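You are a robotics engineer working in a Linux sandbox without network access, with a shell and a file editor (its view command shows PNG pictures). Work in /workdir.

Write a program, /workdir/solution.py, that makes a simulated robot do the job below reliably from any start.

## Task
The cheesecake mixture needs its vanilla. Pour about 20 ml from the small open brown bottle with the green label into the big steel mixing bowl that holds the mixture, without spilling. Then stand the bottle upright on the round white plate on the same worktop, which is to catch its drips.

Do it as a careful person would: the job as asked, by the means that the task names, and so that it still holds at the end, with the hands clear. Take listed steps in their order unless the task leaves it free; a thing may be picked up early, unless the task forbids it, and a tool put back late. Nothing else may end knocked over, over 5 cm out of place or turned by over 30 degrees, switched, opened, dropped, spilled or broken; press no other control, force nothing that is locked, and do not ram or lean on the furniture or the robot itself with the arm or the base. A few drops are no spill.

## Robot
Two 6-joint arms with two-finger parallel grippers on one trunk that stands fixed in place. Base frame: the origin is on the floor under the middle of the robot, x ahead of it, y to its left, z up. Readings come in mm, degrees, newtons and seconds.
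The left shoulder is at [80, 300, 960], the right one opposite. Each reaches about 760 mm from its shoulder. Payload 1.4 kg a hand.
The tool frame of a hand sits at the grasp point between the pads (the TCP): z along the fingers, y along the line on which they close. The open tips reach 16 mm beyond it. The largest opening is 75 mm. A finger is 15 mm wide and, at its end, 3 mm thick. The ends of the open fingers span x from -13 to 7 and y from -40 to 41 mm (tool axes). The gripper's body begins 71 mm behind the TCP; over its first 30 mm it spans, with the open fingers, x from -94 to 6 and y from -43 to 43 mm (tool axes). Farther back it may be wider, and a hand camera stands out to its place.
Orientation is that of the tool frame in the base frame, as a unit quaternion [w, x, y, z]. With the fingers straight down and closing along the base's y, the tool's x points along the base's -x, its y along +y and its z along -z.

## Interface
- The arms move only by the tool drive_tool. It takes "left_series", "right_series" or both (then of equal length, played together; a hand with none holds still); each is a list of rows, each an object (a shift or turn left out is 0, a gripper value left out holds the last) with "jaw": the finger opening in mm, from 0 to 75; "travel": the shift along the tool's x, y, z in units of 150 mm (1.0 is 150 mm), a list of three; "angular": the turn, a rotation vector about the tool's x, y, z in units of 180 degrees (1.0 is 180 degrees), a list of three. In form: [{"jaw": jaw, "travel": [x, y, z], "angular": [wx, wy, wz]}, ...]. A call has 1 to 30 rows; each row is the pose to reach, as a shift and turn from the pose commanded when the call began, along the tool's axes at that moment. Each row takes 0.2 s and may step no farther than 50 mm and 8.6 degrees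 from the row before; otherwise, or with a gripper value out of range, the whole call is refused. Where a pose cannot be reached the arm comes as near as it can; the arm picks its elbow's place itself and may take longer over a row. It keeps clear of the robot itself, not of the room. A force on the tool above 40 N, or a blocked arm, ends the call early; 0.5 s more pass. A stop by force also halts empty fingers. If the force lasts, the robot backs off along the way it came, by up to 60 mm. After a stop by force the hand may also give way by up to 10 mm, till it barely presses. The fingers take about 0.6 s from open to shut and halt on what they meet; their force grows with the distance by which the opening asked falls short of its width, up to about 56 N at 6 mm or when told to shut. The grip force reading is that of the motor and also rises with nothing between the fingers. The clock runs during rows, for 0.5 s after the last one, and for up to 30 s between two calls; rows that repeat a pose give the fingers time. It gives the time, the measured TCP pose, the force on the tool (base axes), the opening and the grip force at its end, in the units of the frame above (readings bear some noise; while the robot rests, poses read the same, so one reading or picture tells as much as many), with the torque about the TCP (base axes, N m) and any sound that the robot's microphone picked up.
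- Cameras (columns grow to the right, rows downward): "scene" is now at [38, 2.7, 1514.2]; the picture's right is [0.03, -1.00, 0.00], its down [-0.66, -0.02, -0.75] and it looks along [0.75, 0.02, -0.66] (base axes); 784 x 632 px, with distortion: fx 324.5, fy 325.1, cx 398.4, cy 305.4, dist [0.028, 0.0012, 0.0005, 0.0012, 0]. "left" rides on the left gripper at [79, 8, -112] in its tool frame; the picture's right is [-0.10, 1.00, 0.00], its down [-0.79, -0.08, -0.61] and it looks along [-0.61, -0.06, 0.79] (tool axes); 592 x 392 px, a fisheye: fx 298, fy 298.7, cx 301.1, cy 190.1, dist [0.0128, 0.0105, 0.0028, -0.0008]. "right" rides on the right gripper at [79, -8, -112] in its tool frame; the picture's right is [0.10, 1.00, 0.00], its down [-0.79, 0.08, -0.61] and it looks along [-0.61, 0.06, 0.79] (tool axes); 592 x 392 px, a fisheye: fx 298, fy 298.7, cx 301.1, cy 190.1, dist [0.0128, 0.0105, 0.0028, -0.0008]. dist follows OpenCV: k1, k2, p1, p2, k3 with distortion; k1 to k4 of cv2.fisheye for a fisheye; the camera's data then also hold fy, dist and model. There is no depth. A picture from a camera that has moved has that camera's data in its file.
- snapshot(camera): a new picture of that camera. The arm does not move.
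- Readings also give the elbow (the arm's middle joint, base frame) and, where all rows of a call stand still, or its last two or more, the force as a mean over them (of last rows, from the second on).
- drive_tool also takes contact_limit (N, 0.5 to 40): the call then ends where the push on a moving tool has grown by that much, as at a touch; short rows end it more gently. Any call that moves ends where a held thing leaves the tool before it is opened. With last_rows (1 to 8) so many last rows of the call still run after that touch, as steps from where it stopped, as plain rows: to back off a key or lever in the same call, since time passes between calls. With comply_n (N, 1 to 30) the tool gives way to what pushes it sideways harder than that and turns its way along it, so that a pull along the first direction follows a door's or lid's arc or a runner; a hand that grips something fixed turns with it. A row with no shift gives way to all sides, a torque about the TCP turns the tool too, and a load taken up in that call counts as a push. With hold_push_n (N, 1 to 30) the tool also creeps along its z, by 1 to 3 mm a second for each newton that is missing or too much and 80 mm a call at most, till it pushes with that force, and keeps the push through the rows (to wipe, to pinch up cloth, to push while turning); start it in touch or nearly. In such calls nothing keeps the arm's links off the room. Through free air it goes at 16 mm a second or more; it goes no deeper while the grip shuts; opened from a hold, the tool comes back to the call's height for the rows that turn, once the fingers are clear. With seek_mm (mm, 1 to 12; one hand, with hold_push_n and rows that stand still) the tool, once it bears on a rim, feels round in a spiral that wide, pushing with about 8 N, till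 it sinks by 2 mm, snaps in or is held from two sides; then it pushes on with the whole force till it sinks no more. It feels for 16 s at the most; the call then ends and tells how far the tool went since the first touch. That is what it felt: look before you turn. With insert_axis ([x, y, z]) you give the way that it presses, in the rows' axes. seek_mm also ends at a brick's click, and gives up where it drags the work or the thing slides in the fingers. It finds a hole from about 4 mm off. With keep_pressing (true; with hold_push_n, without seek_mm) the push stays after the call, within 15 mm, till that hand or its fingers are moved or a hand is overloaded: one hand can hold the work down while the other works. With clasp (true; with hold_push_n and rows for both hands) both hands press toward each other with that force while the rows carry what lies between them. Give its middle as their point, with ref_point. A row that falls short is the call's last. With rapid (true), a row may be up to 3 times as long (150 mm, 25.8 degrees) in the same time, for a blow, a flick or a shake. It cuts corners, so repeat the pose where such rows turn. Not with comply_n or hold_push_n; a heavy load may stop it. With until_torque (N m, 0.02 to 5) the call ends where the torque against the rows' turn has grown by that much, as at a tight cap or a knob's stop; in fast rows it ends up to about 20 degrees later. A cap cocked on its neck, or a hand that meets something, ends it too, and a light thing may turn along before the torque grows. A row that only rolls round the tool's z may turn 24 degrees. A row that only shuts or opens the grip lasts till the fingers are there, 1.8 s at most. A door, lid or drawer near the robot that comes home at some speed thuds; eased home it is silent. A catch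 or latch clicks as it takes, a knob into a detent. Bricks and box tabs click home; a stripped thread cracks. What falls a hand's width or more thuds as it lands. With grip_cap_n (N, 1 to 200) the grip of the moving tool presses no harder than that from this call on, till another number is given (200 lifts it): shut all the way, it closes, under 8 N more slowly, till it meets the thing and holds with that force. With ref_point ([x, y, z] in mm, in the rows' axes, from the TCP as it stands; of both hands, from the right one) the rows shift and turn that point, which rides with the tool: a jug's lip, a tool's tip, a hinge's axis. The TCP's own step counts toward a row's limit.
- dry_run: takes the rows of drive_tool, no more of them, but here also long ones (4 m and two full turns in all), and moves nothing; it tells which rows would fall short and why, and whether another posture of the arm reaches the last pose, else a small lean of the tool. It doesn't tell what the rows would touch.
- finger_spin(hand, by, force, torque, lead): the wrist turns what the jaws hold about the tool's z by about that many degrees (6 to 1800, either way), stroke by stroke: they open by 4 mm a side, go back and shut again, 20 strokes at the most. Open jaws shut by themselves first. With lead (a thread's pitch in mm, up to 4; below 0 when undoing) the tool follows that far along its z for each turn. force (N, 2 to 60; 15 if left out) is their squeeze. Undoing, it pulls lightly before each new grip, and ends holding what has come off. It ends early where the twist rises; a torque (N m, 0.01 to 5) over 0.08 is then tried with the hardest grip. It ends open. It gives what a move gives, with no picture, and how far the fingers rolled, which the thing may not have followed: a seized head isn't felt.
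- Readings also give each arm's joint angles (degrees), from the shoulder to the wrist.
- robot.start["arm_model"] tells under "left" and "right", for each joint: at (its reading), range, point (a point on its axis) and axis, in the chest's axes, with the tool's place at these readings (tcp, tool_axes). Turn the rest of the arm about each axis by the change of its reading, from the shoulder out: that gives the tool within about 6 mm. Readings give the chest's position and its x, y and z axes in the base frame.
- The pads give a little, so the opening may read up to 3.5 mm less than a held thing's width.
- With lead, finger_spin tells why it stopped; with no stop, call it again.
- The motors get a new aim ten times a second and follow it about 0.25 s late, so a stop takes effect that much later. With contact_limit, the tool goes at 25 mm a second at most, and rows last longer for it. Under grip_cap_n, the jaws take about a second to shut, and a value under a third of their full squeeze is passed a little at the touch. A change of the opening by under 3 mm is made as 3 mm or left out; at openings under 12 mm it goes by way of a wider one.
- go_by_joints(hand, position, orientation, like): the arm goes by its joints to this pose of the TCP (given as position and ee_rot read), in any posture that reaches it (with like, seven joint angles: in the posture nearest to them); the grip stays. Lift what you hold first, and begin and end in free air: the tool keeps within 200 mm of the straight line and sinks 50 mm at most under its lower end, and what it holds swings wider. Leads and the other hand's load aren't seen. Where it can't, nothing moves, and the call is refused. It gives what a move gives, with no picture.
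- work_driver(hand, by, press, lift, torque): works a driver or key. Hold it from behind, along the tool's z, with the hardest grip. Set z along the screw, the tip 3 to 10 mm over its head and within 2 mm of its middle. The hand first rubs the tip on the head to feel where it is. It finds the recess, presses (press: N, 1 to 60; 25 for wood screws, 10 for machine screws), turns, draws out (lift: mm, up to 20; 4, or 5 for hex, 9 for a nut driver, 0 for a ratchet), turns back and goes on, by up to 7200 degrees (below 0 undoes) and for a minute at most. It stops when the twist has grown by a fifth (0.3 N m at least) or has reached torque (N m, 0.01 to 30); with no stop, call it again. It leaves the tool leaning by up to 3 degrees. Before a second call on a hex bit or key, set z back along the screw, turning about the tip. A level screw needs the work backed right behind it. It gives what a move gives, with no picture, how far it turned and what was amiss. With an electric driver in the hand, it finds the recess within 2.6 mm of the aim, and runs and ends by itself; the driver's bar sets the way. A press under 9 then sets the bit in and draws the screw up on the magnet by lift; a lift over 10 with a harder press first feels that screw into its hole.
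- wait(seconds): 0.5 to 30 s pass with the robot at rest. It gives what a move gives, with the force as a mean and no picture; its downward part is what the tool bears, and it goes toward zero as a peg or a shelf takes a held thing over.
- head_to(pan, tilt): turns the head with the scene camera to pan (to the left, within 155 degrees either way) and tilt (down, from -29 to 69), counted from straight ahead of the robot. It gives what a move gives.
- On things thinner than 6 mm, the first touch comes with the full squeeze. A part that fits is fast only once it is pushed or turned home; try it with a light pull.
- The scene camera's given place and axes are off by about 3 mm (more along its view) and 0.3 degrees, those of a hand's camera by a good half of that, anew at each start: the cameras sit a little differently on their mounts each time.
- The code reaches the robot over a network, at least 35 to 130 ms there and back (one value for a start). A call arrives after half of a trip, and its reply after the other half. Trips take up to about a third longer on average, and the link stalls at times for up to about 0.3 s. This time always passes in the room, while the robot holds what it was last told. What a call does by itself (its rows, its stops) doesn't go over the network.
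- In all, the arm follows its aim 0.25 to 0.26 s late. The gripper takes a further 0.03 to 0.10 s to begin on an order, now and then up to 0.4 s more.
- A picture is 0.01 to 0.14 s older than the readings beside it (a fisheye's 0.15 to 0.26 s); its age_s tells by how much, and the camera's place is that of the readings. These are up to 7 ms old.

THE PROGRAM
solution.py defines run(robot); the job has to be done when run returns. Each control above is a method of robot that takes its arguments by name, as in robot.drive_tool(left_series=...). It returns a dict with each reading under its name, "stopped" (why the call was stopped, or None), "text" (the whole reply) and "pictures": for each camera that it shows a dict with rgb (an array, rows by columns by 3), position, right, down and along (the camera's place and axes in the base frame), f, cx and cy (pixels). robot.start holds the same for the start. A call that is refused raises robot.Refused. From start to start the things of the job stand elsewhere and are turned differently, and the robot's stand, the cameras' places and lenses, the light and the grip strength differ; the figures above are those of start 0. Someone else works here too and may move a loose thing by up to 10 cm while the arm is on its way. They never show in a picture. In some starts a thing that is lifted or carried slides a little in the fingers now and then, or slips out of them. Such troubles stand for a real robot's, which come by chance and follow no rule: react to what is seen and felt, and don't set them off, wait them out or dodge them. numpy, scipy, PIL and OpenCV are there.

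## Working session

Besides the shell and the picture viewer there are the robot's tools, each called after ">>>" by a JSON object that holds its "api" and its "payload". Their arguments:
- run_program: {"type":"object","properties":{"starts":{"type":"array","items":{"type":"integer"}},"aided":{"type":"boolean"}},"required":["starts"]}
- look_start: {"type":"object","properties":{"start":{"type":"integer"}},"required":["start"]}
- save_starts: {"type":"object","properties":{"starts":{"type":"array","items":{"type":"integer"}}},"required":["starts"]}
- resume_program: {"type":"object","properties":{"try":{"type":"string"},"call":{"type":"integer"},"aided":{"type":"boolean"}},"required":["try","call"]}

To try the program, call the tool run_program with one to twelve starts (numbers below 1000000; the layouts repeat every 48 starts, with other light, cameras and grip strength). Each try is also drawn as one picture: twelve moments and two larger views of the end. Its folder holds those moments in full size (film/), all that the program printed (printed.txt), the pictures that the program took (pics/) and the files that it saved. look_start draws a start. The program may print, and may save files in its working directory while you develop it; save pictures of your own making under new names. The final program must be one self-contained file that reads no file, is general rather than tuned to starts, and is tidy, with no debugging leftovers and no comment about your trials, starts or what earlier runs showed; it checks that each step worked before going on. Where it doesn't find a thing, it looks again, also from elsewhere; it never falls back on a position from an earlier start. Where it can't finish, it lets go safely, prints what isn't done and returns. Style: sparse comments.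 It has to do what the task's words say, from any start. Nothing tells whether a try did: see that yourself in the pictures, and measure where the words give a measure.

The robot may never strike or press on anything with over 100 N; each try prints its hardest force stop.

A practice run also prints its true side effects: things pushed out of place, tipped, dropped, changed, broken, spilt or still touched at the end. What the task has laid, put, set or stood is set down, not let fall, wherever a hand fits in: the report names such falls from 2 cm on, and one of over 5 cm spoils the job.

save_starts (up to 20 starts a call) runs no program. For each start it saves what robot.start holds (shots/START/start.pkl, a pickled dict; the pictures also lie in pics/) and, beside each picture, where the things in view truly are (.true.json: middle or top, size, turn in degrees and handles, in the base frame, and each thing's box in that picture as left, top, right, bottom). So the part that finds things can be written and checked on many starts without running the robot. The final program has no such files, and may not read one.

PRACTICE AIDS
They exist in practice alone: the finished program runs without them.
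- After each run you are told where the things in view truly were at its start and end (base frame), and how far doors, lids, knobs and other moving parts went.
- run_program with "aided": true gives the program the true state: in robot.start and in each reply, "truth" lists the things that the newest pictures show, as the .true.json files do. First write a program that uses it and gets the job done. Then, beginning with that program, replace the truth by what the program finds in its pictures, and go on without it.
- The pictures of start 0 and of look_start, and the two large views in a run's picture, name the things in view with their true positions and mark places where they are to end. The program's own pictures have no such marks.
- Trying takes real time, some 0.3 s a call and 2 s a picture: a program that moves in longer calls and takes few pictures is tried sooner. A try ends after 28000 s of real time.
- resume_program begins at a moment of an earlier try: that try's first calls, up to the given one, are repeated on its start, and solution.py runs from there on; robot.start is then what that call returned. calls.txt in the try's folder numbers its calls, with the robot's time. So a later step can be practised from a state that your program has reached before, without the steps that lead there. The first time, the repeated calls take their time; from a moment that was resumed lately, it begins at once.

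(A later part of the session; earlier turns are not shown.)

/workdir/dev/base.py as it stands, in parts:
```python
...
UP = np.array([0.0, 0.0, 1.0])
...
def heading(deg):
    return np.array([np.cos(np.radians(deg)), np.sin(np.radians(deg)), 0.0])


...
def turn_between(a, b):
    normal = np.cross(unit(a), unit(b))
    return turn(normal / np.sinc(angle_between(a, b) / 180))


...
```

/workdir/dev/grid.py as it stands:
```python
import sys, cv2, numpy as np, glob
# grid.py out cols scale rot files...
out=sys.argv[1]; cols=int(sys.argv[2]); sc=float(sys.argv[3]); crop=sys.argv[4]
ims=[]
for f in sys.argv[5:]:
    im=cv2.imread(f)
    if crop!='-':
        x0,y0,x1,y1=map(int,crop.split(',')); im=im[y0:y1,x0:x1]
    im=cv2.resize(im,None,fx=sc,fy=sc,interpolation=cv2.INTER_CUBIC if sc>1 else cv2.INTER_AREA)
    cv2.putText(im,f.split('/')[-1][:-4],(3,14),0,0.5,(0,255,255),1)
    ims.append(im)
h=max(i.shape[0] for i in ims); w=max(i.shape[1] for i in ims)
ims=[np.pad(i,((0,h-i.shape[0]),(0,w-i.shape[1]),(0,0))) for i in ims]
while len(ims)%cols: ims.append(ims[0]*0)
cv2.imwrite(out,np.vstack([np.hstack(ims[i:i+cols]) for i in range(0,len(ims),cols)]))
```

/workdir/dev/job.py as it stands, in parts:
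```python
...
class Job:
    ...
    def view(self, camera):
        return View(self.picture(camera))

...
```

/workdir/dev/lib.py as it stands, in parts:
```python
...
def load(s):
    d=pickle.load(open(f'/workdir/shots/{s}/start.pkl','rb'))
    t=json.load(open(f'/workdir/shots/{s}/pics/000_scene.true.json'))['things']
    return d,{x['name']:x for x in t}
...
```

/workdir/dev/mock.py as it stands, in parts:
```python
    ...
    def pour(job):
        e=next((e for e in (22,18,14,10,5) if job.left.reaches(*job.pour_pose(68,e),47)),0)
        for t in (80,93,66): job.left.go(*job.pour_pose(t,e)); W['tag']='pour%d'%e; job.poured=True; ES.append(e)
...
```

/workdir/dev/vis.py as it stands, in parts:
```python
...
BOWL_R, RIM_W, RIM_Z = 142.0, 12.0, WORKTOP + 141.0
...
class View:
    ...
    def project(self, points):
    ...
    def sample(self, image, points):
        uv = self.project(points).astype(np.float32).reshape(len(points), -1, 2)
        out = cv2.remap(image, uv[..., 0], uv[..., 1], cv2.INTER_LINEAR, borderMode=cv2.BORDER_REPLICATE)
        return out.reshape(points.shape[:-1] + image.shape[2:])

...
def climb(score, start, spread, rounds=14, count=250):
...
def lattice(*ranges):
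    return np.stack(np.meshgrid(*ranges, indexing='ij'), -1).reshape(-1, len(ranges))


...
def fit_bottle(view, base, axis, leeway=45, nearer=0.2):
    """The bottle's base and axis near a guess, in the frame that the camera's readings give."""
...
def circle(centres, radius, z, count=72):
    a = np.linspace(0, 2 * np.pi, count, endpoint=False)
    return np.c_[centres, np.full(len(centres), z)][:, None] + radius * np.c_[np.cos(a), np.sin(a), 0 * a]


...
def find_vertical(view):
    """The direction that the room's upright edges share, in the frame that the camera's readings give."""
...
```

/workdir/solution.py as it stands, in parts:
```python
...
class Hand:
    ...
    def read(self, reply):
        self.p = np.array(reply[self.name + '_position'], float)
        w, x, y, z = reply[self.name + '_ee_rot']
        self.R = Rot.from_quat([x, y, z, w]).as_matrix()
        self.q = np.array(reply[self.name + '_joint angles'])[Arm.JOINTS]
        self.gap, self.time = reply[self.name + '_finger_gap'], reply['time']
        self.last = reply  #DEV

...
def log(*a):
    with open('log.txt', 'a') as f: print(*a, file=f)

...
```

View /workdir/dev/z.png

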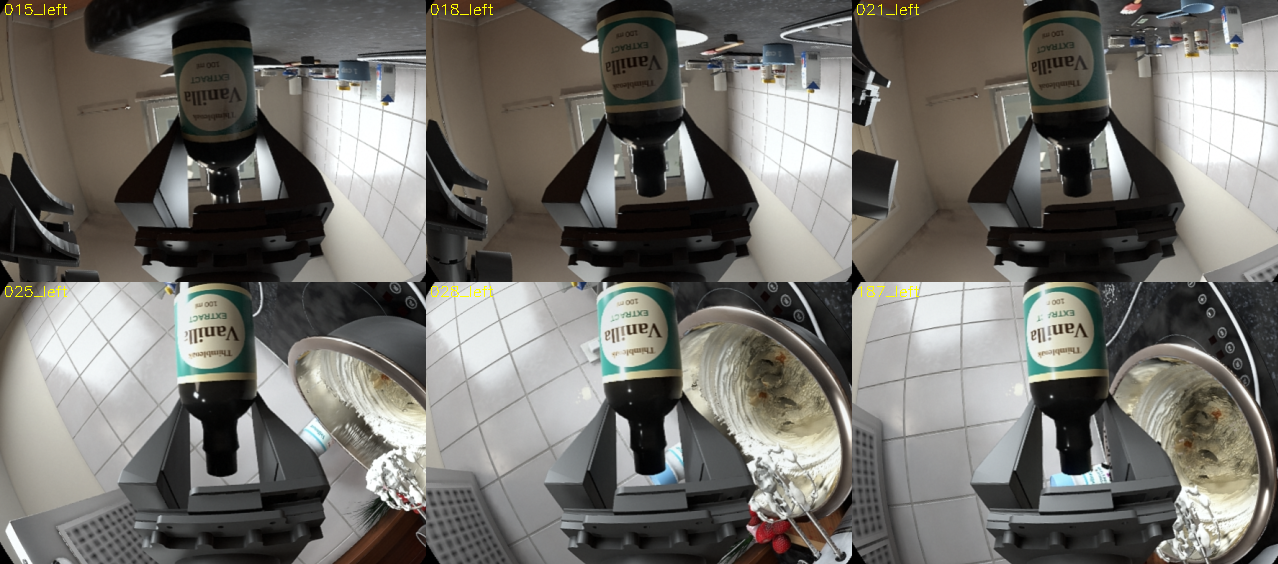

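```bash
cd /workdir && cp solution.py /tmp/sol_v3.py && printf 'def run(robot):\n    robot.wait(seconds=0.5)\n' > solution.py
```

```text
(no output)
```

>>> {"api": "resume_program", "payload": {"try": "015_start5", "call": 182, "aided": true}}

```text
start 5: the program ran to its end; ended at 101 s after 1 calls; force stops 0; side effects: vanilla bottle tipped; vanilla bottle is still touched; picture: runs/016_start5/film.png
truly, at the start (base frame, mm): vanilla extract bottle middle [470.0, -83.0, 962.0], turned -130.0 degrees; steel mixing bowl middle [649.0, 231.0, 973.0], turned -45.0 degrees; side plate middle [626.0, -228.0, 910.0], turned -18.0 degrees; mixer speed switch middle [368.0, 355.0, 1014.0], slid to -0.0 (shut 0.0, open 21.0); hand mixer middle [428.0, 326.0, 1002.0], turned -26.0 degrees; beater middle [528.0, 258.0, 1057.0], turned 64.0 degrees; beater middle [543.0, 291.0, 1057.0], turned 64.0 degrees; front left ring key middle [643.0, 127.0, 903.0], slid to -0.0 (shut 0.0, open 2.0); back left ring key middle [661.0, 108.0, 903.0], slid to -0.0 (shut 0.0, open 2.0); right pan cupboard door middle [391.0, 286.0, 509.0], turned to 0.0 degrees (shut 0.0, open 92.0); top baking drawer middle [764.0, -205.0, 756.0], slid to 0.0 (shut 0.0, open 380.0); bamboo chopping board middle [607.0, 507.0, 911.0], turned -47.0 degrees; front right ring key middle [680.0, 90.0, 903.0], slid to -0.0 (shut 0.0, open 2.0); dessert glass middle [378.0, 653.0, 941.0], turned -45.0 degrees; black bottle cap middle [785.0, -148.0, 908.0], turned -45.0 degrees; strawberry middle [582.0, 554.0, 941.0], turned -25.0 degrees
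truly, at the end (base frame, mm): vanilla extract bottle middle [632.0, 116.0, 1157.0], turned -16.0 degrees; steel mixing bowl middle [649.0, 231.0, 973.0], turned -45.0 degrees; side plate middle [626.0, -228.0, 910.0], turned -18.0 degrees; beater middle [528.0, 258.0, 1057.0], turned 64.0 degrees; beater middle [543.0, 291.0, 1057.0], turned 64.0 degrees; front left ring key middle [643.0, 127.0, 903.0], slid to -0.0 (shut 0.0, open 2.0); back left ring key middle [661.0, 108.0, 903.0], slid to -0.0 (shut 0.0, open 2.0); front right ring key middle [680.0, 90.0, 903.0], slid to -0.0 (shut 0.0, open 2.0); back right ring key middle [698.0, 71.0, 903.0], slid to -0.0 (shut 0.0, open 2.0); hob minus key middle [724.0, 45.0, 903.0], slid to -0.0 (shut 0.0, open 2.0); hob plus key middle [744.0, 25.0, 903.0], slid to -0.0 (shut 0.0, open 2.0); hand mixer middle [428.0, 326.0, 1002.0], turned -26.0 degrees; hob power key middle [770.0, -1.0, 903.0], slid to -0.0 (shut 0.0, open 2.0); mixer cord middle [846.0, 116.0, 909.0]; beater eject button middle [373.0, 352.0, 1062.0], slid to -0.0 (shut 0.0, open 5.0); mixer speed switch middle [368.0, 355.0, 1014.0], slid to -0.0 (shut 0.0, open 21.0)
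truly, parts that move: mixer speed switch slides from 0 (shut) to 21 (open) mm: -0 at the start, -0 to -0 on the way, -0 at the end; front left ring key slides from 0 (shut) to 2 (open) mm: -0 at the start, -0 to -0 on the way, -0 at the end; back left ring key slides from 0 (shut) to 2 (open) mm: -0 at the start, -0 to -0 on the way, -0 at the end; right pan cupboard door turns from 0 (shut) to 92 (open) degrees: 0 at the start, 0 to 0 on the way, 0 at the end; top baking drawer slides from 0 (shut) to 380 (open) mm: 0 at the start, 0 to 0 on the way, 0 at the end; front right ring key slides from 0 (shut) to 2 (open) mm: -0 at the start, -0 to -0 on the way, -0 at the end; back right ring key slides from 0 (shut) to 2 (open) mm: -0 at the start, -0 to -0 on the way, -0 at the end; hob minus key slides from 0 (shut) to 2 (open) mm: -0 at the start, -0 to -0 on the way, -0 at the end
```

```bash
cd /workdir && cp /tmp/sol_v3.py solution.py
cat dev/mock.py | head -70; for s in 31 43 56 6 7 8 4 5; do grep -h '^over' runs/015_start$s/log.txt | cut -c1-60; done
python3 - <<'E'
import glob,json,re
import numpy as np
fs=[]
for s in (31,43,56,6,7,8,4,5):
    d=f'/workdir/runs/015_start{s}'
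    L=open(d+'/log.txt').read()
    m=re.search(r'^over.*? p \[(.*?)\]',L,re.M); 
    calls=[l.split() for l in open(d+'/calls.txt')]
    t=float(re.search(r'^over.*? t ([\d.]+)',L,re.M).group(1))
    ps=sorted(glob.glob(d+'/pics/*_left.json'))
    print(s,t,json.load(open(ps[3])).keys())
    break
E
```

```text
"""Kinematic mock: runs solution.py with true places instead of vision, reports clearances."""
import sys, json, pickle, numpy as np
__name__='x'
exec(open('/workdir/dev/geo.py').read())
src=open('/workdir/solution.py').read()
ES=[]
def one(s,verbose=False):
    d=pickle.load(open(f'/workdir/shots/{s}/start.pkl','rb'))
    T={x['name']:np.array(x['centre'],float) for x in json.load(open(f'/workdir/shots/{s}/pics/000_scene.true.json'))['things']}
    G={}; exec(src,G); bowl=T['steel mixing bowl']; plate=T['side plate']
    W=dict(base=np.r_[T['vanilla extract bottle'][:2],900.],axis=UP,tag='start'); worst={}; notes=[]
    def note(k,v):
        if v<worst.get(k,(1e9,))[0]: worst[k]=(round(v),W['tag'])
    class R_:
        start=d
        def __init__(s):
            s.arm={h:Arm(d,h) for h in('left','right')}; s.q={h:s.arm[h].at.copy() for h in s.arm}; s.aim={h:s.arm[h].forward(s.q[h])[:2] for h in s.arm}; s.held={h:None for h in s.arm}; s.t=0
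        def reply(s,text=''):
            r=dict(time=s.t,stopped=None,text=text,pictures={})
            for h in s.arm:
                p,R=s.arm[h].forward(s.q[h])[:2]; x,y,z,w=Rot.from_matrix(R).as_quat()
                r[h+'_position']=p;r[h+'_ee_rot']=[w,x,y,z];r[h+'_joint angles']=np.insert(s.q[h],2,0);r[h+'_finger_gap']=48 if s.held[h] else 75;r[h+'_finger_force']=0;r[h+'_force']=[0,0,0]
            return r
        def wait(s,seconds): s.t+=seconds; return s.reply()
        def drive_tool(s,**k):
            h='left' if 'left_series' in k else 'right'; p0,R0=s.aim[h]; o='right' if h=='left' else 'left'
            for row in k[h+'_series']:
                p=p0+R0@np.array(row['travel'])*150; R=R0@turn(np.array(row['angular'])*np.pi); pp=p.copy()
                if s.held[h]:
                    b=p+R@s.held[h][0]; fl=909 if np.linalg.norm((b-plate)[:2])<90 else 900
                    pp[2]+=max(0,fl-b[2])
                q=s.arm[h].solve(pp,R,s.q[h],14)
                if q is None: notes.append(('unreach',h,W['tag'])); return s.reply('out of reach')
                s.q[h]=q; s.aim[h]=p,R; s.t+=.2; p=pp
                if row['jaw']<40 and not s.held[h]: s.held[h]=R.T@(W['base']-p),R.T@W['axis']
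                if row['jaw']>60: s.held[h]=None
                if s.held[h]: W['base'],W['axis']=p+R@s.held[h][0],R@s.held[h][1]
                B=body(s.arm[h],q,s.held[h]); rim,be,mx=clear(B,bowl); note('rim',rim);note('beat',be);note('mix',mx);note('elbow',q[2])
                P=B[:,:3]-[bowl[0],bowl[1],0]; low=P[:,2]<1030
                if low.any(): note('wall',(np.hypot(P[low,0],P[low,1])-np.interp(P[low,2],[900,950,1030],[85,120,132])-B[low,3]).min())
                B0=body(s.arm[h],q); on=np.hypot(*(B0[:,:2]-plate[:2]).T)<99+B0[:,3]
                if on.any(): note('plate',(B0[on,2]-B0[on,3]).min()-919)
                E=np.array([(-400,230),(-339,130),(-230,24),(-167,-102),(-250,-373),(173,-721),(900,0),(0,900)],np.float32)+np.float32(bowl[:2])
                lowp=[b for b in B0 if b[2]-b[3]<905]
                for b in lowp: note('top',-cv2.pointPolygonTest(E.reshape(-1,1,2),(float(b[0]),float(b[1])),True)-b[3])
                O=body(s.arm[o],s.q[o]); note('arms',(np.linalg.norm(B[:,None,:3]-O[None,:,:3],axis=-1)-B[:,None,3]-O[None,:,3]).min())
                if not s.held[h] and np.linalg.norm(p-W['base']-62*UP)>110: note('bottle',(seg(B0[:,:3],W['base'],W['base']+110*UP)-B0[:,3]-24).min())
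            s.t+=.5; return s.reply()
    def lg(*a):
        if verbose and a[0]!='ODD': print(*a)
    def show(h,tag): tag=tag.split(' (')[0]; W['tag']=h.name[0]+':'+' '.join(tag.split()[:2 if tag.startswith('take') else 1]); lg(tag,h.p.round(),h.q.round())
    class V: eye=np.array([38,3,1514.])
    G.update(log=lg,show=show,View=lambda p:V,tr=lambda j:'',experiment=lambda j:None,find_bowl=lambda v:(np.r_[bowl[:2],1041],1),find_plate=lambda v:(np.r_[plate[:2],909],1),
      find_standing_bottle=lambda v,f=900:(W['base'].copy(),1),spot_bottle=lambda *a:(W['base'],W['axis'],1.2),fit_bottle=lambda *a:(W['base'],W['axis'],1.2))
    G['Job'].view=lambda s,c:V
    def pour(job):
        e=next((e for e in (22,18,14,10,5) if job.left.reaches(*job.pour_pose(68,e),47)),0)
        for t in (80,93,66): job.left.go(*job.pour_pose(t,e)); W['tag']='pour%d'%e; job.poured=True; ES.append(e)
    G['Job'].pour=pour; G['experiment']=pour
    try: G['run'](R_())
    except Exception as e: notes.append(repr(e))
    lim=dict(top=20,rim=35,beat=25,mix=-5,wall=25,plate=8,arms=40,bottle=25,elbow=30)
    bad={k:v for k,v in worst.items() if v[0]<lim[k] or verbose}; e=np.linalg.norm((W['base']-plate)[:2]).round()
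    if bad or notes or e>25: print(s,'end',e,bad,notes[:3])
for s in (map(int,sys.argv[1:]) if sys.argv[1:] else range(48)): one(s,len(sys.argv)==2)
from collections import Counter; print(Counter(ES))
over 18 tilt 68.1 | t 26.2 p [ 669.  148. 1138.] err [  0.  
over 14 tilt 67.9 | t 31.0 p [ 670.  160. 1169.] err [  2.  
over 22 tilt 68.1 | t 31.5 p [ 621.  130. 1159.] err [  1.  
over 22 tilt 68.1 | t 26.6 p [ 635.  177. 1158.] err [  1.  
over 22 tilt 67.9 | t 31.5 p [ 671.  151. 1127.] err [  1.  
over 22 tilt 68.0 | t 52.9 p [ 626.  112. 1154.] err [ -0.  
over 18 tilt 68.4 | t 50.6 p [ 669.  143. 1156.] err [  0.  
over 22 tilt 68.0 | t 27.7 p [ 633.  131. 1152.] err [  1.  
31 26.2 dict_keys(['position', 'right', 'down', 'along', 'f', 'cx', 'cy', 'fy', 'dist', 'model', 'age_s'])
```

```bash
cd /workdir && cat dev/lib.py | head -40; cat dev/off.py | head -30; ls runs | tr '\n' ' '; head -40 runs/015_start31/calls.txt | tr '\n' ';'; ls runs/015_start31/pics | grep png | head -16 | tr '\n' ' '
```

```text
import pickle, json, numpy as np, cv2
from scipy.spatial.transform import Rotation as Rot
def load(s):
    d=pickle.load(open(f'/workdir/shots/{s}/start.pkl','rb'))
    t=json.load(open(f'/workdir/shots/{s}/pics/000_scene.true.json'))['things']
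    return d,{x['name']:x for x in t}
def project(c,P):
    P=np.asarray(P,float)
    R=np.array([c['right'],c['down'],c['along']])
    q=(P-np.asarray(c['position']))@R.T
    k=c['dist']
    if c['model']=='fisheye':
        r=np.hypot(q[...,0],q[...,1])+1e-9
        th=np.arctan2(r,q[...,2]); t2=th*th
        s=th*(1+t2*(k[0]+t2*(k[1]+t2*(k[2]+t2*k[3]))))/r
        x,y=q[...,0]*s,q[...,1]*s
    else:
        z=np.maximum(q[...,2],1e-3)
        a,b=q[...,0]/z,q[...,1]/z
        r2=a*a+b*b; s=1+r2*(k[0]+r2*(k[1]+r2*k[4]))
        x=a*s+2*k[2]*a*b+k[3]*(r2+2*a*a); y=b*s+k[2]*(r2+2*b*b)+2*k[3]*a*b
    return np.stack([c['cx']+c['f']*x,c['cy']+c['fy']*y],-1)
class Arm:
    def __init__(s,d,h):
        m=d['arm_model'][h]; ix=[0,1,3,4,5,6]
        s.at=np.array(m['at'])[ix]; s.rng=np.array(m['range'])[ix]
        s.pt=np.array(m['point'])[ix]+np.array(d['chest position']); s.ax=np.array(m['axis'])[ix]
        s.ax/=np.linalg.norm(s.ax,axis=1)[:,None]
        s.tcp=np.array(m['tcp'])+np.array(d['chest position']); s.R=Rot.from_matrix(np.array(m['tool_axes']).T).as_matrix()
    def fk(s,q):
        R=np.eye(3);t=np.zeros(3);P=[];A=[]
        for i in range(6):
            P.append(R@s.pt[i]+t);A.append(R@s.ax[i])
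            Ri=cv2.Rodrigues(s.ax[i]*np.radians(q[i]-s.at[i]))[0]
            t=t+R@(s.pt[i]-Ri@s.pt[i]);R=R@Ri
        return R@s.tcp+t,R@s.R,np.array(P),np.array(A)
    def ik(s,p,R,q0,m=0):
        q=np.array(q0,float)
        for it in range(80):
            pp,RR,P,A=s.fk(q)
import sys,re,numpy as np
def parse(f):
    T=[];on=end=None
    for l in open(f):
        m=re.match(r'tip (\S+) -> (\S+) read (\S+) t (\S+) \(\[.*?\], (\S+),',l)
        if m and float(m[1])>0: T.append([float(m[i]) for i in (2,3,4,5)])
        if l.startswith('ONSET'): on=float(l.split()[1])
        if l.startswith('END'): end=float(l.split()[1])
    return np.array(T),on,end
if __name__=='__main__':
  for f in sys.argv[1:]:
    T,on,end=parse(f+'/log.txt'); d=T[:,3]-T[:,0]
    k=np.polyfit(T[:,0]-85,d,1)
    o=d[-12:].mean()
    print(f, f'true-est {o:.2f} (slope {k[0]:.3f}, at85 {k[1]:.2f}) true-read {(T[:,3]-T[:,1])[-12:].mean():.2f} onset {on+o:.1f} end {end+o:.1f}')
004_start8 005_start8 006_start0 006_start1 006_start56 006_start8 007_start8 008_start0 008_start8 009_start0 009_start8 010_start2 011_start12 011_start2 011_start20 011_start3 011_start43 011_start9 012_start12 012_start2 012_start20 012_start3 012_start43 012_start9 013_start1 013_start12 013_start2 013_start20 013_start3 013_start43 013_start56 013_start8 013_start9 014_start0 014_start2 014_start56 014_start8 015_start31 015_start4 015_start43 015_start5 015_start56 015_start6 015_start7 015_start8 016_start5 1 1.6 s drive_tool;2 3.2 s drive_tool;3 3.2 s snapshot;4 6.1 s drive_tool;5 6.1 s snapshot;6 7.6 s drive_tool;7 7.7 s snapshot;8 9.3 s drive_tool;9 9.4 s snapshot;10 11.3 s drive_tool;11 11.3 s snapshot;12 12.4 s drive_tool;13 12.5 s snapshot;14 14.3 s drive_tool;15 14.4 s snapshot;16 16.0 s drive_tool;17 17.0 s drive_tool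;18 17.1 s snapshot;19 19.2 s drive_tool;20 19.3 s snapshot;21 19.6 s snapshot;22 23.3 s drive_tool;23 23.4 s snapshot;24 25.3 s drive_tool;25 26.2 s drive_tool;26 26.3 s snapshot;27 28.1 s drive_tool;28 28.1 s snapshot;29 28.2 s snapshot;30 28.3 s snapshot;31 28.4 s snapshot;32 28.5 s snapshot;33 30.4 s drive_tool;34 30.4 s snapshot;35 30.5 s snapshot;36 30.6 s snapshot;37 30.7 s snapshot;38 30.8 s snapshot;39 32.6 s drive_tool;40 32.7 s snapshot;000_left.png 000_right.png 000_scene.png 003_scene.png 005_left.png 007_left.png 010_left.png 012_left.png 014_left.png 017_left.png 020_left.png 022_left.png 024_scene.png 026_left.png 030_left.png 032_left.png 
```

```bash
cd /workdir && cat > dev/bset.py <<'E'
import glob,json,re,numpy as np,cv2
def pic(j):
    c=json.load(open(j)); c['rgb']=cv2.imread(j[:-4]+'png')[...,::-1].copy(); return c
def items(pats=('011','013','015')):
    out=[]
    for d in sorted(sum((glob.glob(f'/workdir/runs/{p}_start*') for p in pats),[])):
        s=int(d.split('start')[1])
        T={x['name']:np.array(x['centre'],float) for x in json.load(open(f'/workdir/shots/{s%48}/pics/000_scene.true.json'))['things']}
        js=[j for j in sorted(glob.glob(d+'/pics/*_left.json')) if not j.endswith('true.json')]
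        tz=[abs(json.load(open(j))['right'][2]) for j in js]
        way=next((j for j,z in zip(js,tz) if 0.6<z<0.83),None); over=next((j for j,z in zip(js,tz) if z>0.83),None)
        out.append((d.split('/')[-1],way,over,np.r_[T['steel mixing bowl'][:2],1041]))
    return out
if __name__=='__main__':
    I=items(('015',))
    print(' '.join(x[1][:-4]+'png' for x in I[:6]), ' '.join(x[2][:-4]+'png' for x in I[:6]))
E
python3 dev/grid.py dev/z.png 3 0.6 - $(python3 dev/bset.py)
```

```text
(no output)
```

View /workdir/dev/z.png

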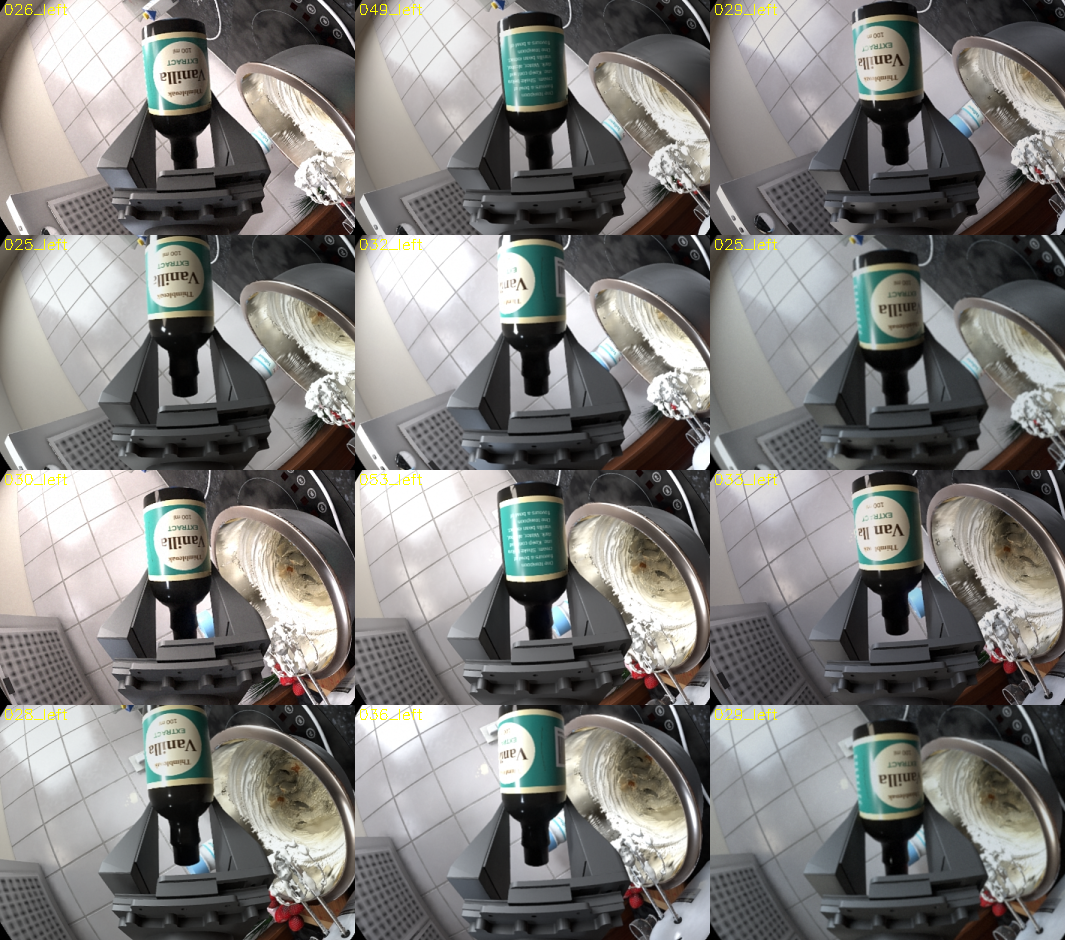

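```bash
cd /workdir && cat > dev/bfit.py <<'E'
import sys,time; sys.path.insert(0,'/workdir/dev')
from bset import *
exec(open('/workdir/dev/base.py').read()+open('/workdir/dev/vis.py').read())
def rim_score(view):
    grey = view.log.mean(-1)
    warm = np.clip(view.log[..., 1] - view.log[..., 2], -0.1, 0.15)
    def score(c, reach):
        def at(image, radius):
            a = np.linspace(0, 2 * np.pi, 72, endpoint=False)
            return view.sample(image, c[:,None]+radius*np.c_[np.cos(a), np.sin(a), 0 * a])
        outer = np.tanh(2 * np.linalg.norm(at(view.log, BOWL_R - reach) - at(view.log, BOWL_R + reach), axis=-1))
        lighter = np.tanh(at(grey, BOWL_R - RIM_W - 12) - at(grey, BOWL_R + reach + 4))
        mixture = at(warm, 0.4 * BOWL_R) + at(warm, 0.75 * BOWL_R)
        return (0.6 * outer + 0.4 * lighter + mixture).mean(1)
    return score
def fit(view,guess):
    up,sup=find_vertical(view)
    view.axes=view.axes@turn_between(up,UP).T
    score=rim_score(view)
    grid=guess+lattice(np.arange(-130,131,6.),np.arange(-130,131,6.),np.arange(-5,50,8.))
    v=np.concatenate([score(p,6.) for p in np.array_split(grid,6)])
    fits=[climb(lambda c:score(c,3.),grid[i],[5,5,5],8,120) for i in np.argsort(-v)[:5]]
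    return max(fits,key=lambda f:f[1])
ims=[]
for n,way,over,b in items():
    r=n
    for j in (way,over):
        if j is None: r+=' -'; continue
        v=View(pic(j)); t=time.time(); c,s=fit(v,b); r+=f'   {(c-b).round()} {s:.2f} {time.time()-t:.1f}s'
        if j is way:
            im=v.cam['rgb'][...,::-1].copy()
            for u in v.project(circle(c[None,:2],BOWL_R,c[2])[0]): cv2.circle(im,tuple(np.clip(u,-999,999).astype(int).tolist()),2,(0,0,255),-1)
            ims.append(im[:,300:])
    print(r)
ims=ims[-12:]
cv2.imwrite('/workdir/dev/z.png',cv2.resize(np.vstack([np.hstack(ims[:6]),np.hstack(ims[6:12])]),None,fx=.7,fy=.7))
E
python3 dev/bfit.py
```

```text
011_start12   [13.  8. -8.] 0.52 0.5s   [ 26.   3. -10.] 0.56 0.5s
011_start2   [13.  8. -9.] 0.57 0.5s   [14.  7. -8.] 0.64 0.5s
011_start20   [-61. -53.  30.] 0.59 0.5s   [-2. -6. -7.] 0.70 0.5s
011_start3   [16. 10. -0.] 0.61 0.5s   [17. 13. -6.] 0.70 0.5s
011_start43   [10. 13.  4.] 0.59 0.5s   [10. 14.  1.] 0.67 0.5s
011_start9   [ 22.  36. -11.] 0.64 0.5s   [ 9.  1. -4.] 0.68 0.5s
013_start1   [-2. 30. 31.] 0.56 0.5s   [-10.   5.  30.] 0.60 0.5s
013_start12   [21. 30. -5.] 0.55 0.5s   [ 26.   6. -11.] 0.57 0.5s
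013_start2   [ 30.  34. -12.] 0.65 0.5s   [12.  6. -7.] 0.66 0.5s
013_start20   [-7.  4.  8.] 0.58 0.5s   [-4.  4.  4.] 0.70 0.5s
013_start3   [22. 17. -4.] 0.61 0.5s   [12.  6.  2.] 0.72 0.5s
013_start43   [-5.  3. 14.] 0.60 0.5s   [12. 15.  1.] 0.67 0.5s
013_start56 - -
013_start8 - -
013_start9   [ 23.  37. -11.] 0.62 0.5s   [10.  0. -1.] 0.68 0.5s
015_start31   [21. 35. -6.] 0.62 0.5s   [16. 10. -2.] 0.69 0.5s
015_start4   [-3.  1.  7.] 0.62 0.5s   [4. 2. 4.] 0.67 0.5s
015_start43   [ 9. 11.  4.] 0.59 0.5s   [13. 13.  1.] 0.68 0.5s
015_start5   [-72. -60.  31.] 0.65 0.5s   [-3.  4. -4.] 0.71 0.5s
015_start56   [16. 35. -6.] 0.58 0.5s   [  8. -14.  -8.] 0.73 0.5s
015_start6   [-1.  4.  8.] 0.55 0.5s   [-4. -6. -4.] 0.65 0.5s
015_start7   [ 6.  5. -2.] 0.65 0.5s   [  6. -18.  -0.] 0.68 0.5s
015_start8   [16.  9. -0.] 0.62 0.6s   [  5. -19.  -2.] 0.72 0.5s
```

View /workdir/dev/z.png

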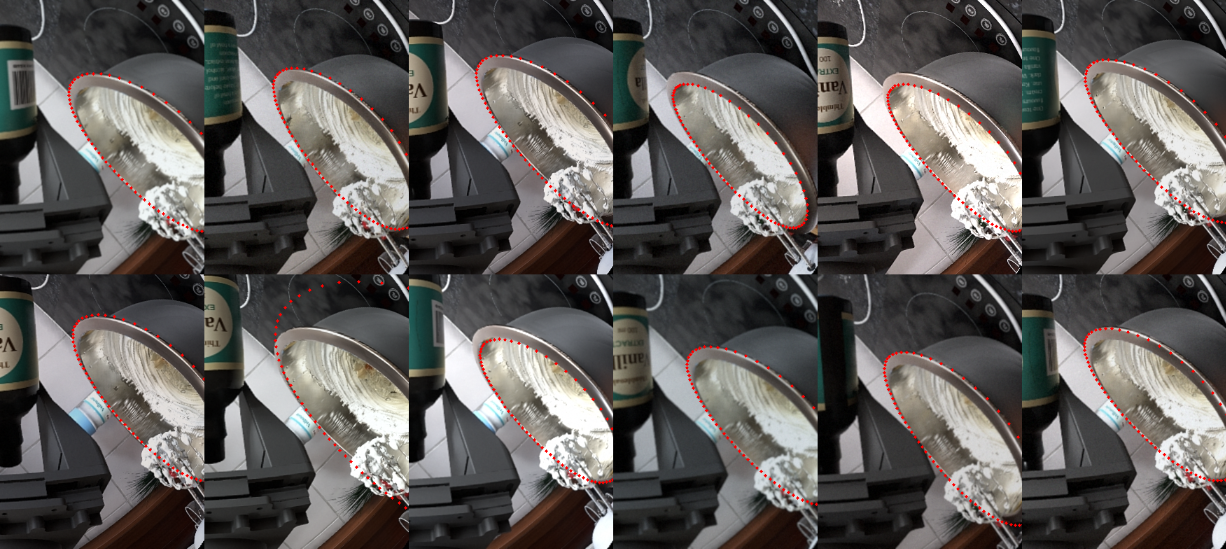

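```bash
cd /workdir && cat > dev/bfit2.py <<'E'
exec(open('/workdir/dev/bfit.py').read().split('ims=[]')[0])
for n,way,over,b in items():
    if over is None: continue
    v=View(pic(over)); c,s=fit(v,b)
    C=np.array([[-0.10,1.0,0],[-0.79,-0.08,-0.61],[-0.61,-0.06,0.79]])
    R=Rot.from_matrix(v.axes.T@C).as_matrix(); p=v.eye-R@[79,8,-112]
    ax=R@[-np.cos(.4),0,-np.sin(.4)]; base,ax,sc=fit_bottle(v,p-68*ax+7*R[:,2],ax,24,0.1)
    lip=base+124*ax-c
    m=re.search(r'^over.*\nhold.*?TRUE.*?\[(.*?)\], (\S+),',open(f'/workdir/runs/{n}/log.txt').read(),re.M)
    tl=None
    if m:
        t=np.radians(float(m[2])); tl=np.array(eval(m[1]))+62*(np.cos(t)*UP+np.sin(t)*heading(110))-b
    print(n,round(s,2),round(sc,2),'miss',(lip-[-35,-62,105]).round(),'true miss',None if tl is None else (tl-[-35,-62,105]).round())
E
python3 dev/bfit2.py
```

```text
011_start12 0.56 1.33 miss [-20.  -4.  30.] true miss [-1. -3. 20.]
011_start2 0.64 1.34 miss [-7.  0. 24.] true miss [-14.  -3.  21.]
011_start20 0.7 1.3 miss [ 3.  0. 47.] true miss [  5. -10.  28.]
011_start3 0.7 1.2 miss [-15.  -4.  30.] true miss [-6. -3. 23.]
011_start43 0.67 1.37 miss [-3. -9. 41.] true miss [14. -4. 33.]
011_start9 0.68 1.33 miss [-7. -3. 32.] true miss [-5. -7. 28.]
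013_start1 0.6 1.34 miss [  9. -18.  37.] true miss [ 11. -18.  30.]
013_start12 0.57 1.33 miss [-22.  -4.  35.] true miss [-4. -1. 23.]
013_start2 0.66 1.32 miss [-9. -0. 28.] true miss [-18.  -2.  23.]
013_start20 0.7 1.3 miss [  8. -11.  36.] true miss [  8. -11.  27.]
013_start3 0.72 1.19 miss [-10.  -1.  23.] true miss [-7. -5. 21.]
013_start43 0.67 1.37 miss [ -5. -12.  39.] true miss [13. -6. 31.]
013_start9 0.68 1.32 miss [-6. -4. 26.] true miss [-5. -9. 26.]
015_start31 0.69 1.31 miss [-13. -10.  22.] true miss [ -5. -11.  18.]
015_start4 0.67 1.42 miss [ -4. -11.  27.] true miss [  2. -12.  21.]
015_start43 0.68 1.33 miss [ -8. -11.  36.] true miss [10. -6. 27.]
015_start5 0.71 1.16 miss [ 7. -5. 25.] true miss [ 1. -8. 16.]
015_start56 0.73 1.27 miss [-13.  14.  40.] true miss [-2. -4. 25.]
015_start6 0.65 1.29 miss [ 5. -2. 40.] true miss [  2. -14.  24.]
015_start7 0.68 1.06 miss [-1. 23.  7.] true miss [-8. -3. 10.]
015_start8 0.72 1.32 miss [-7. 19. 33.] true miss [-4. -3. 26.]
```

```bash
cd /workdir && sed -e 's/return (0.6 \* outer + 0.4 \* lighter + mixture).mean(1)/inner = np.tanh(2 * np.linalg.norm(at(view.log, BOWL_R - RIM_W - reach) - at(view.log, BOWL_R -RIM_W+ reach), axis=-1)); return (0.4 * outer + 0.3*inner+ 0.3 * lighter + mixture).mean(1)/' -e 's/score(c,3.)/score(c,2.)/' dev/bfit.py > dev/bfit_b.py && sed 's/bfit.py/bfit_b.py/' dev/bfit2.py > dev/bfit2_b.py && python3 dev/bfit2_b.py; cat dev/tv.py
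```

```text
011_start12 0.51 1.33 miss [-4. -2. 21.] true miss [-1. -3. 20.]
011_start2 0.58 1.34 miss [-9. -0. 23.] true miss [-14.  -3.  21.]
011_start20 0.63 1.3 miss [ 1. -3. 48.] true miss [  5. -10.  28.]
011_start3 0.62 1.2 miss [-8. 19. 29.] true miss [-6. -3. 23.]
011_start43 0.61 1.37 miss [-4. -8. 40.] true miss [14. -4. 33.]
011_start9 0.63 1.33 miss [-9. -7. 31.] true miss [-5. -7. 28.]
013_start1 0.54 1.34 miss [ 10. -18.  33.] true miss [ 11. -18.  30.]
013_start12 0.52 1.33 miss [-9. -2. 28.] true miss [-4. -1. 23.]
013_start2 0.58 1.32 miss [-13.  -1.  26.] true miss [-18.  -2.  23.]
013_start20 0.61 1.3 miss [  9. -11.  35.] true miss [  8. -11.  27.]
013_start3 0.65 1.19 miss [-11.  -2.  22.] true miss [-7. -5. 21.]
013_start43 0.61 1.37 miss [ 5. -6. 32.] true miss [13. -6. 31.]
013_start9 0.62 1.32 miss [-7. -6. 27.] true miss [-5. -9. 26.]
015_start31 0.64 1.31 miss [-10. -13.  19.] true miss [ -5. -11.  18.]
015_start4 0.63 1.42 miss [  0. -13.  20.] true miss [  2. -12.  21.]
015_start43 0.63 1.33 miss [ 3. -7. 30.] true miss [10. -6. 27.]
015_start5 0.65 1.16 miss [ 7. -5. 25.] true miss [ 1. -8. 16.]
015_start56 0.67 1.27 miss [-11.   5.  42.] true miss [-2. -4. 25.]
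015_start6 0.58 1.29 miss [ 5.  0. 38.] true miss [  2. -14.  24.]
015_start7 0.61 1.06 miss [-9. 10. 10.] true miss [-8. -3. 10.]
015_start8 0.64 1.32 miss [-8. 16. 40.] true miss [-4. -3. 26.]
import sys,time,os; sys.path.insert(0,'dev')
from lib import load,cam
exec(open('dev/base.py').read()); exec(open('dev/vis.py').read())
out=[]
for s in sorted(int(x) for x in os.listdir('shots')):
    d,t=load(s); v=View(d['pictures']['scene']); t0=time.time()
    b,sb=find_standing_bottle(v); p,sp=find_plate(v); w,sw=find_bowl(v)
    e=lambda x,n:(np.array(x[:2])-t[n]['centre'][:2]) if x is not None else np.array([999,999])
    out.append([s,*e(b,'vanilla extract bottle'),sb,*e(p,'side plate'),sp,*e(w,'steel mixing bowl'),sw,time.time()-t0])
o=np.array(out); np.set_printoptions(precision=2,suppress=True,linewidth=150)
print('mean',o.mean(0));print('std',o.std(0));print('min',o.min(0));print('max',o.max(0))
print(o[np.abs(o[:,[1,2,4,5,7,8]]).max(1)>18])
```

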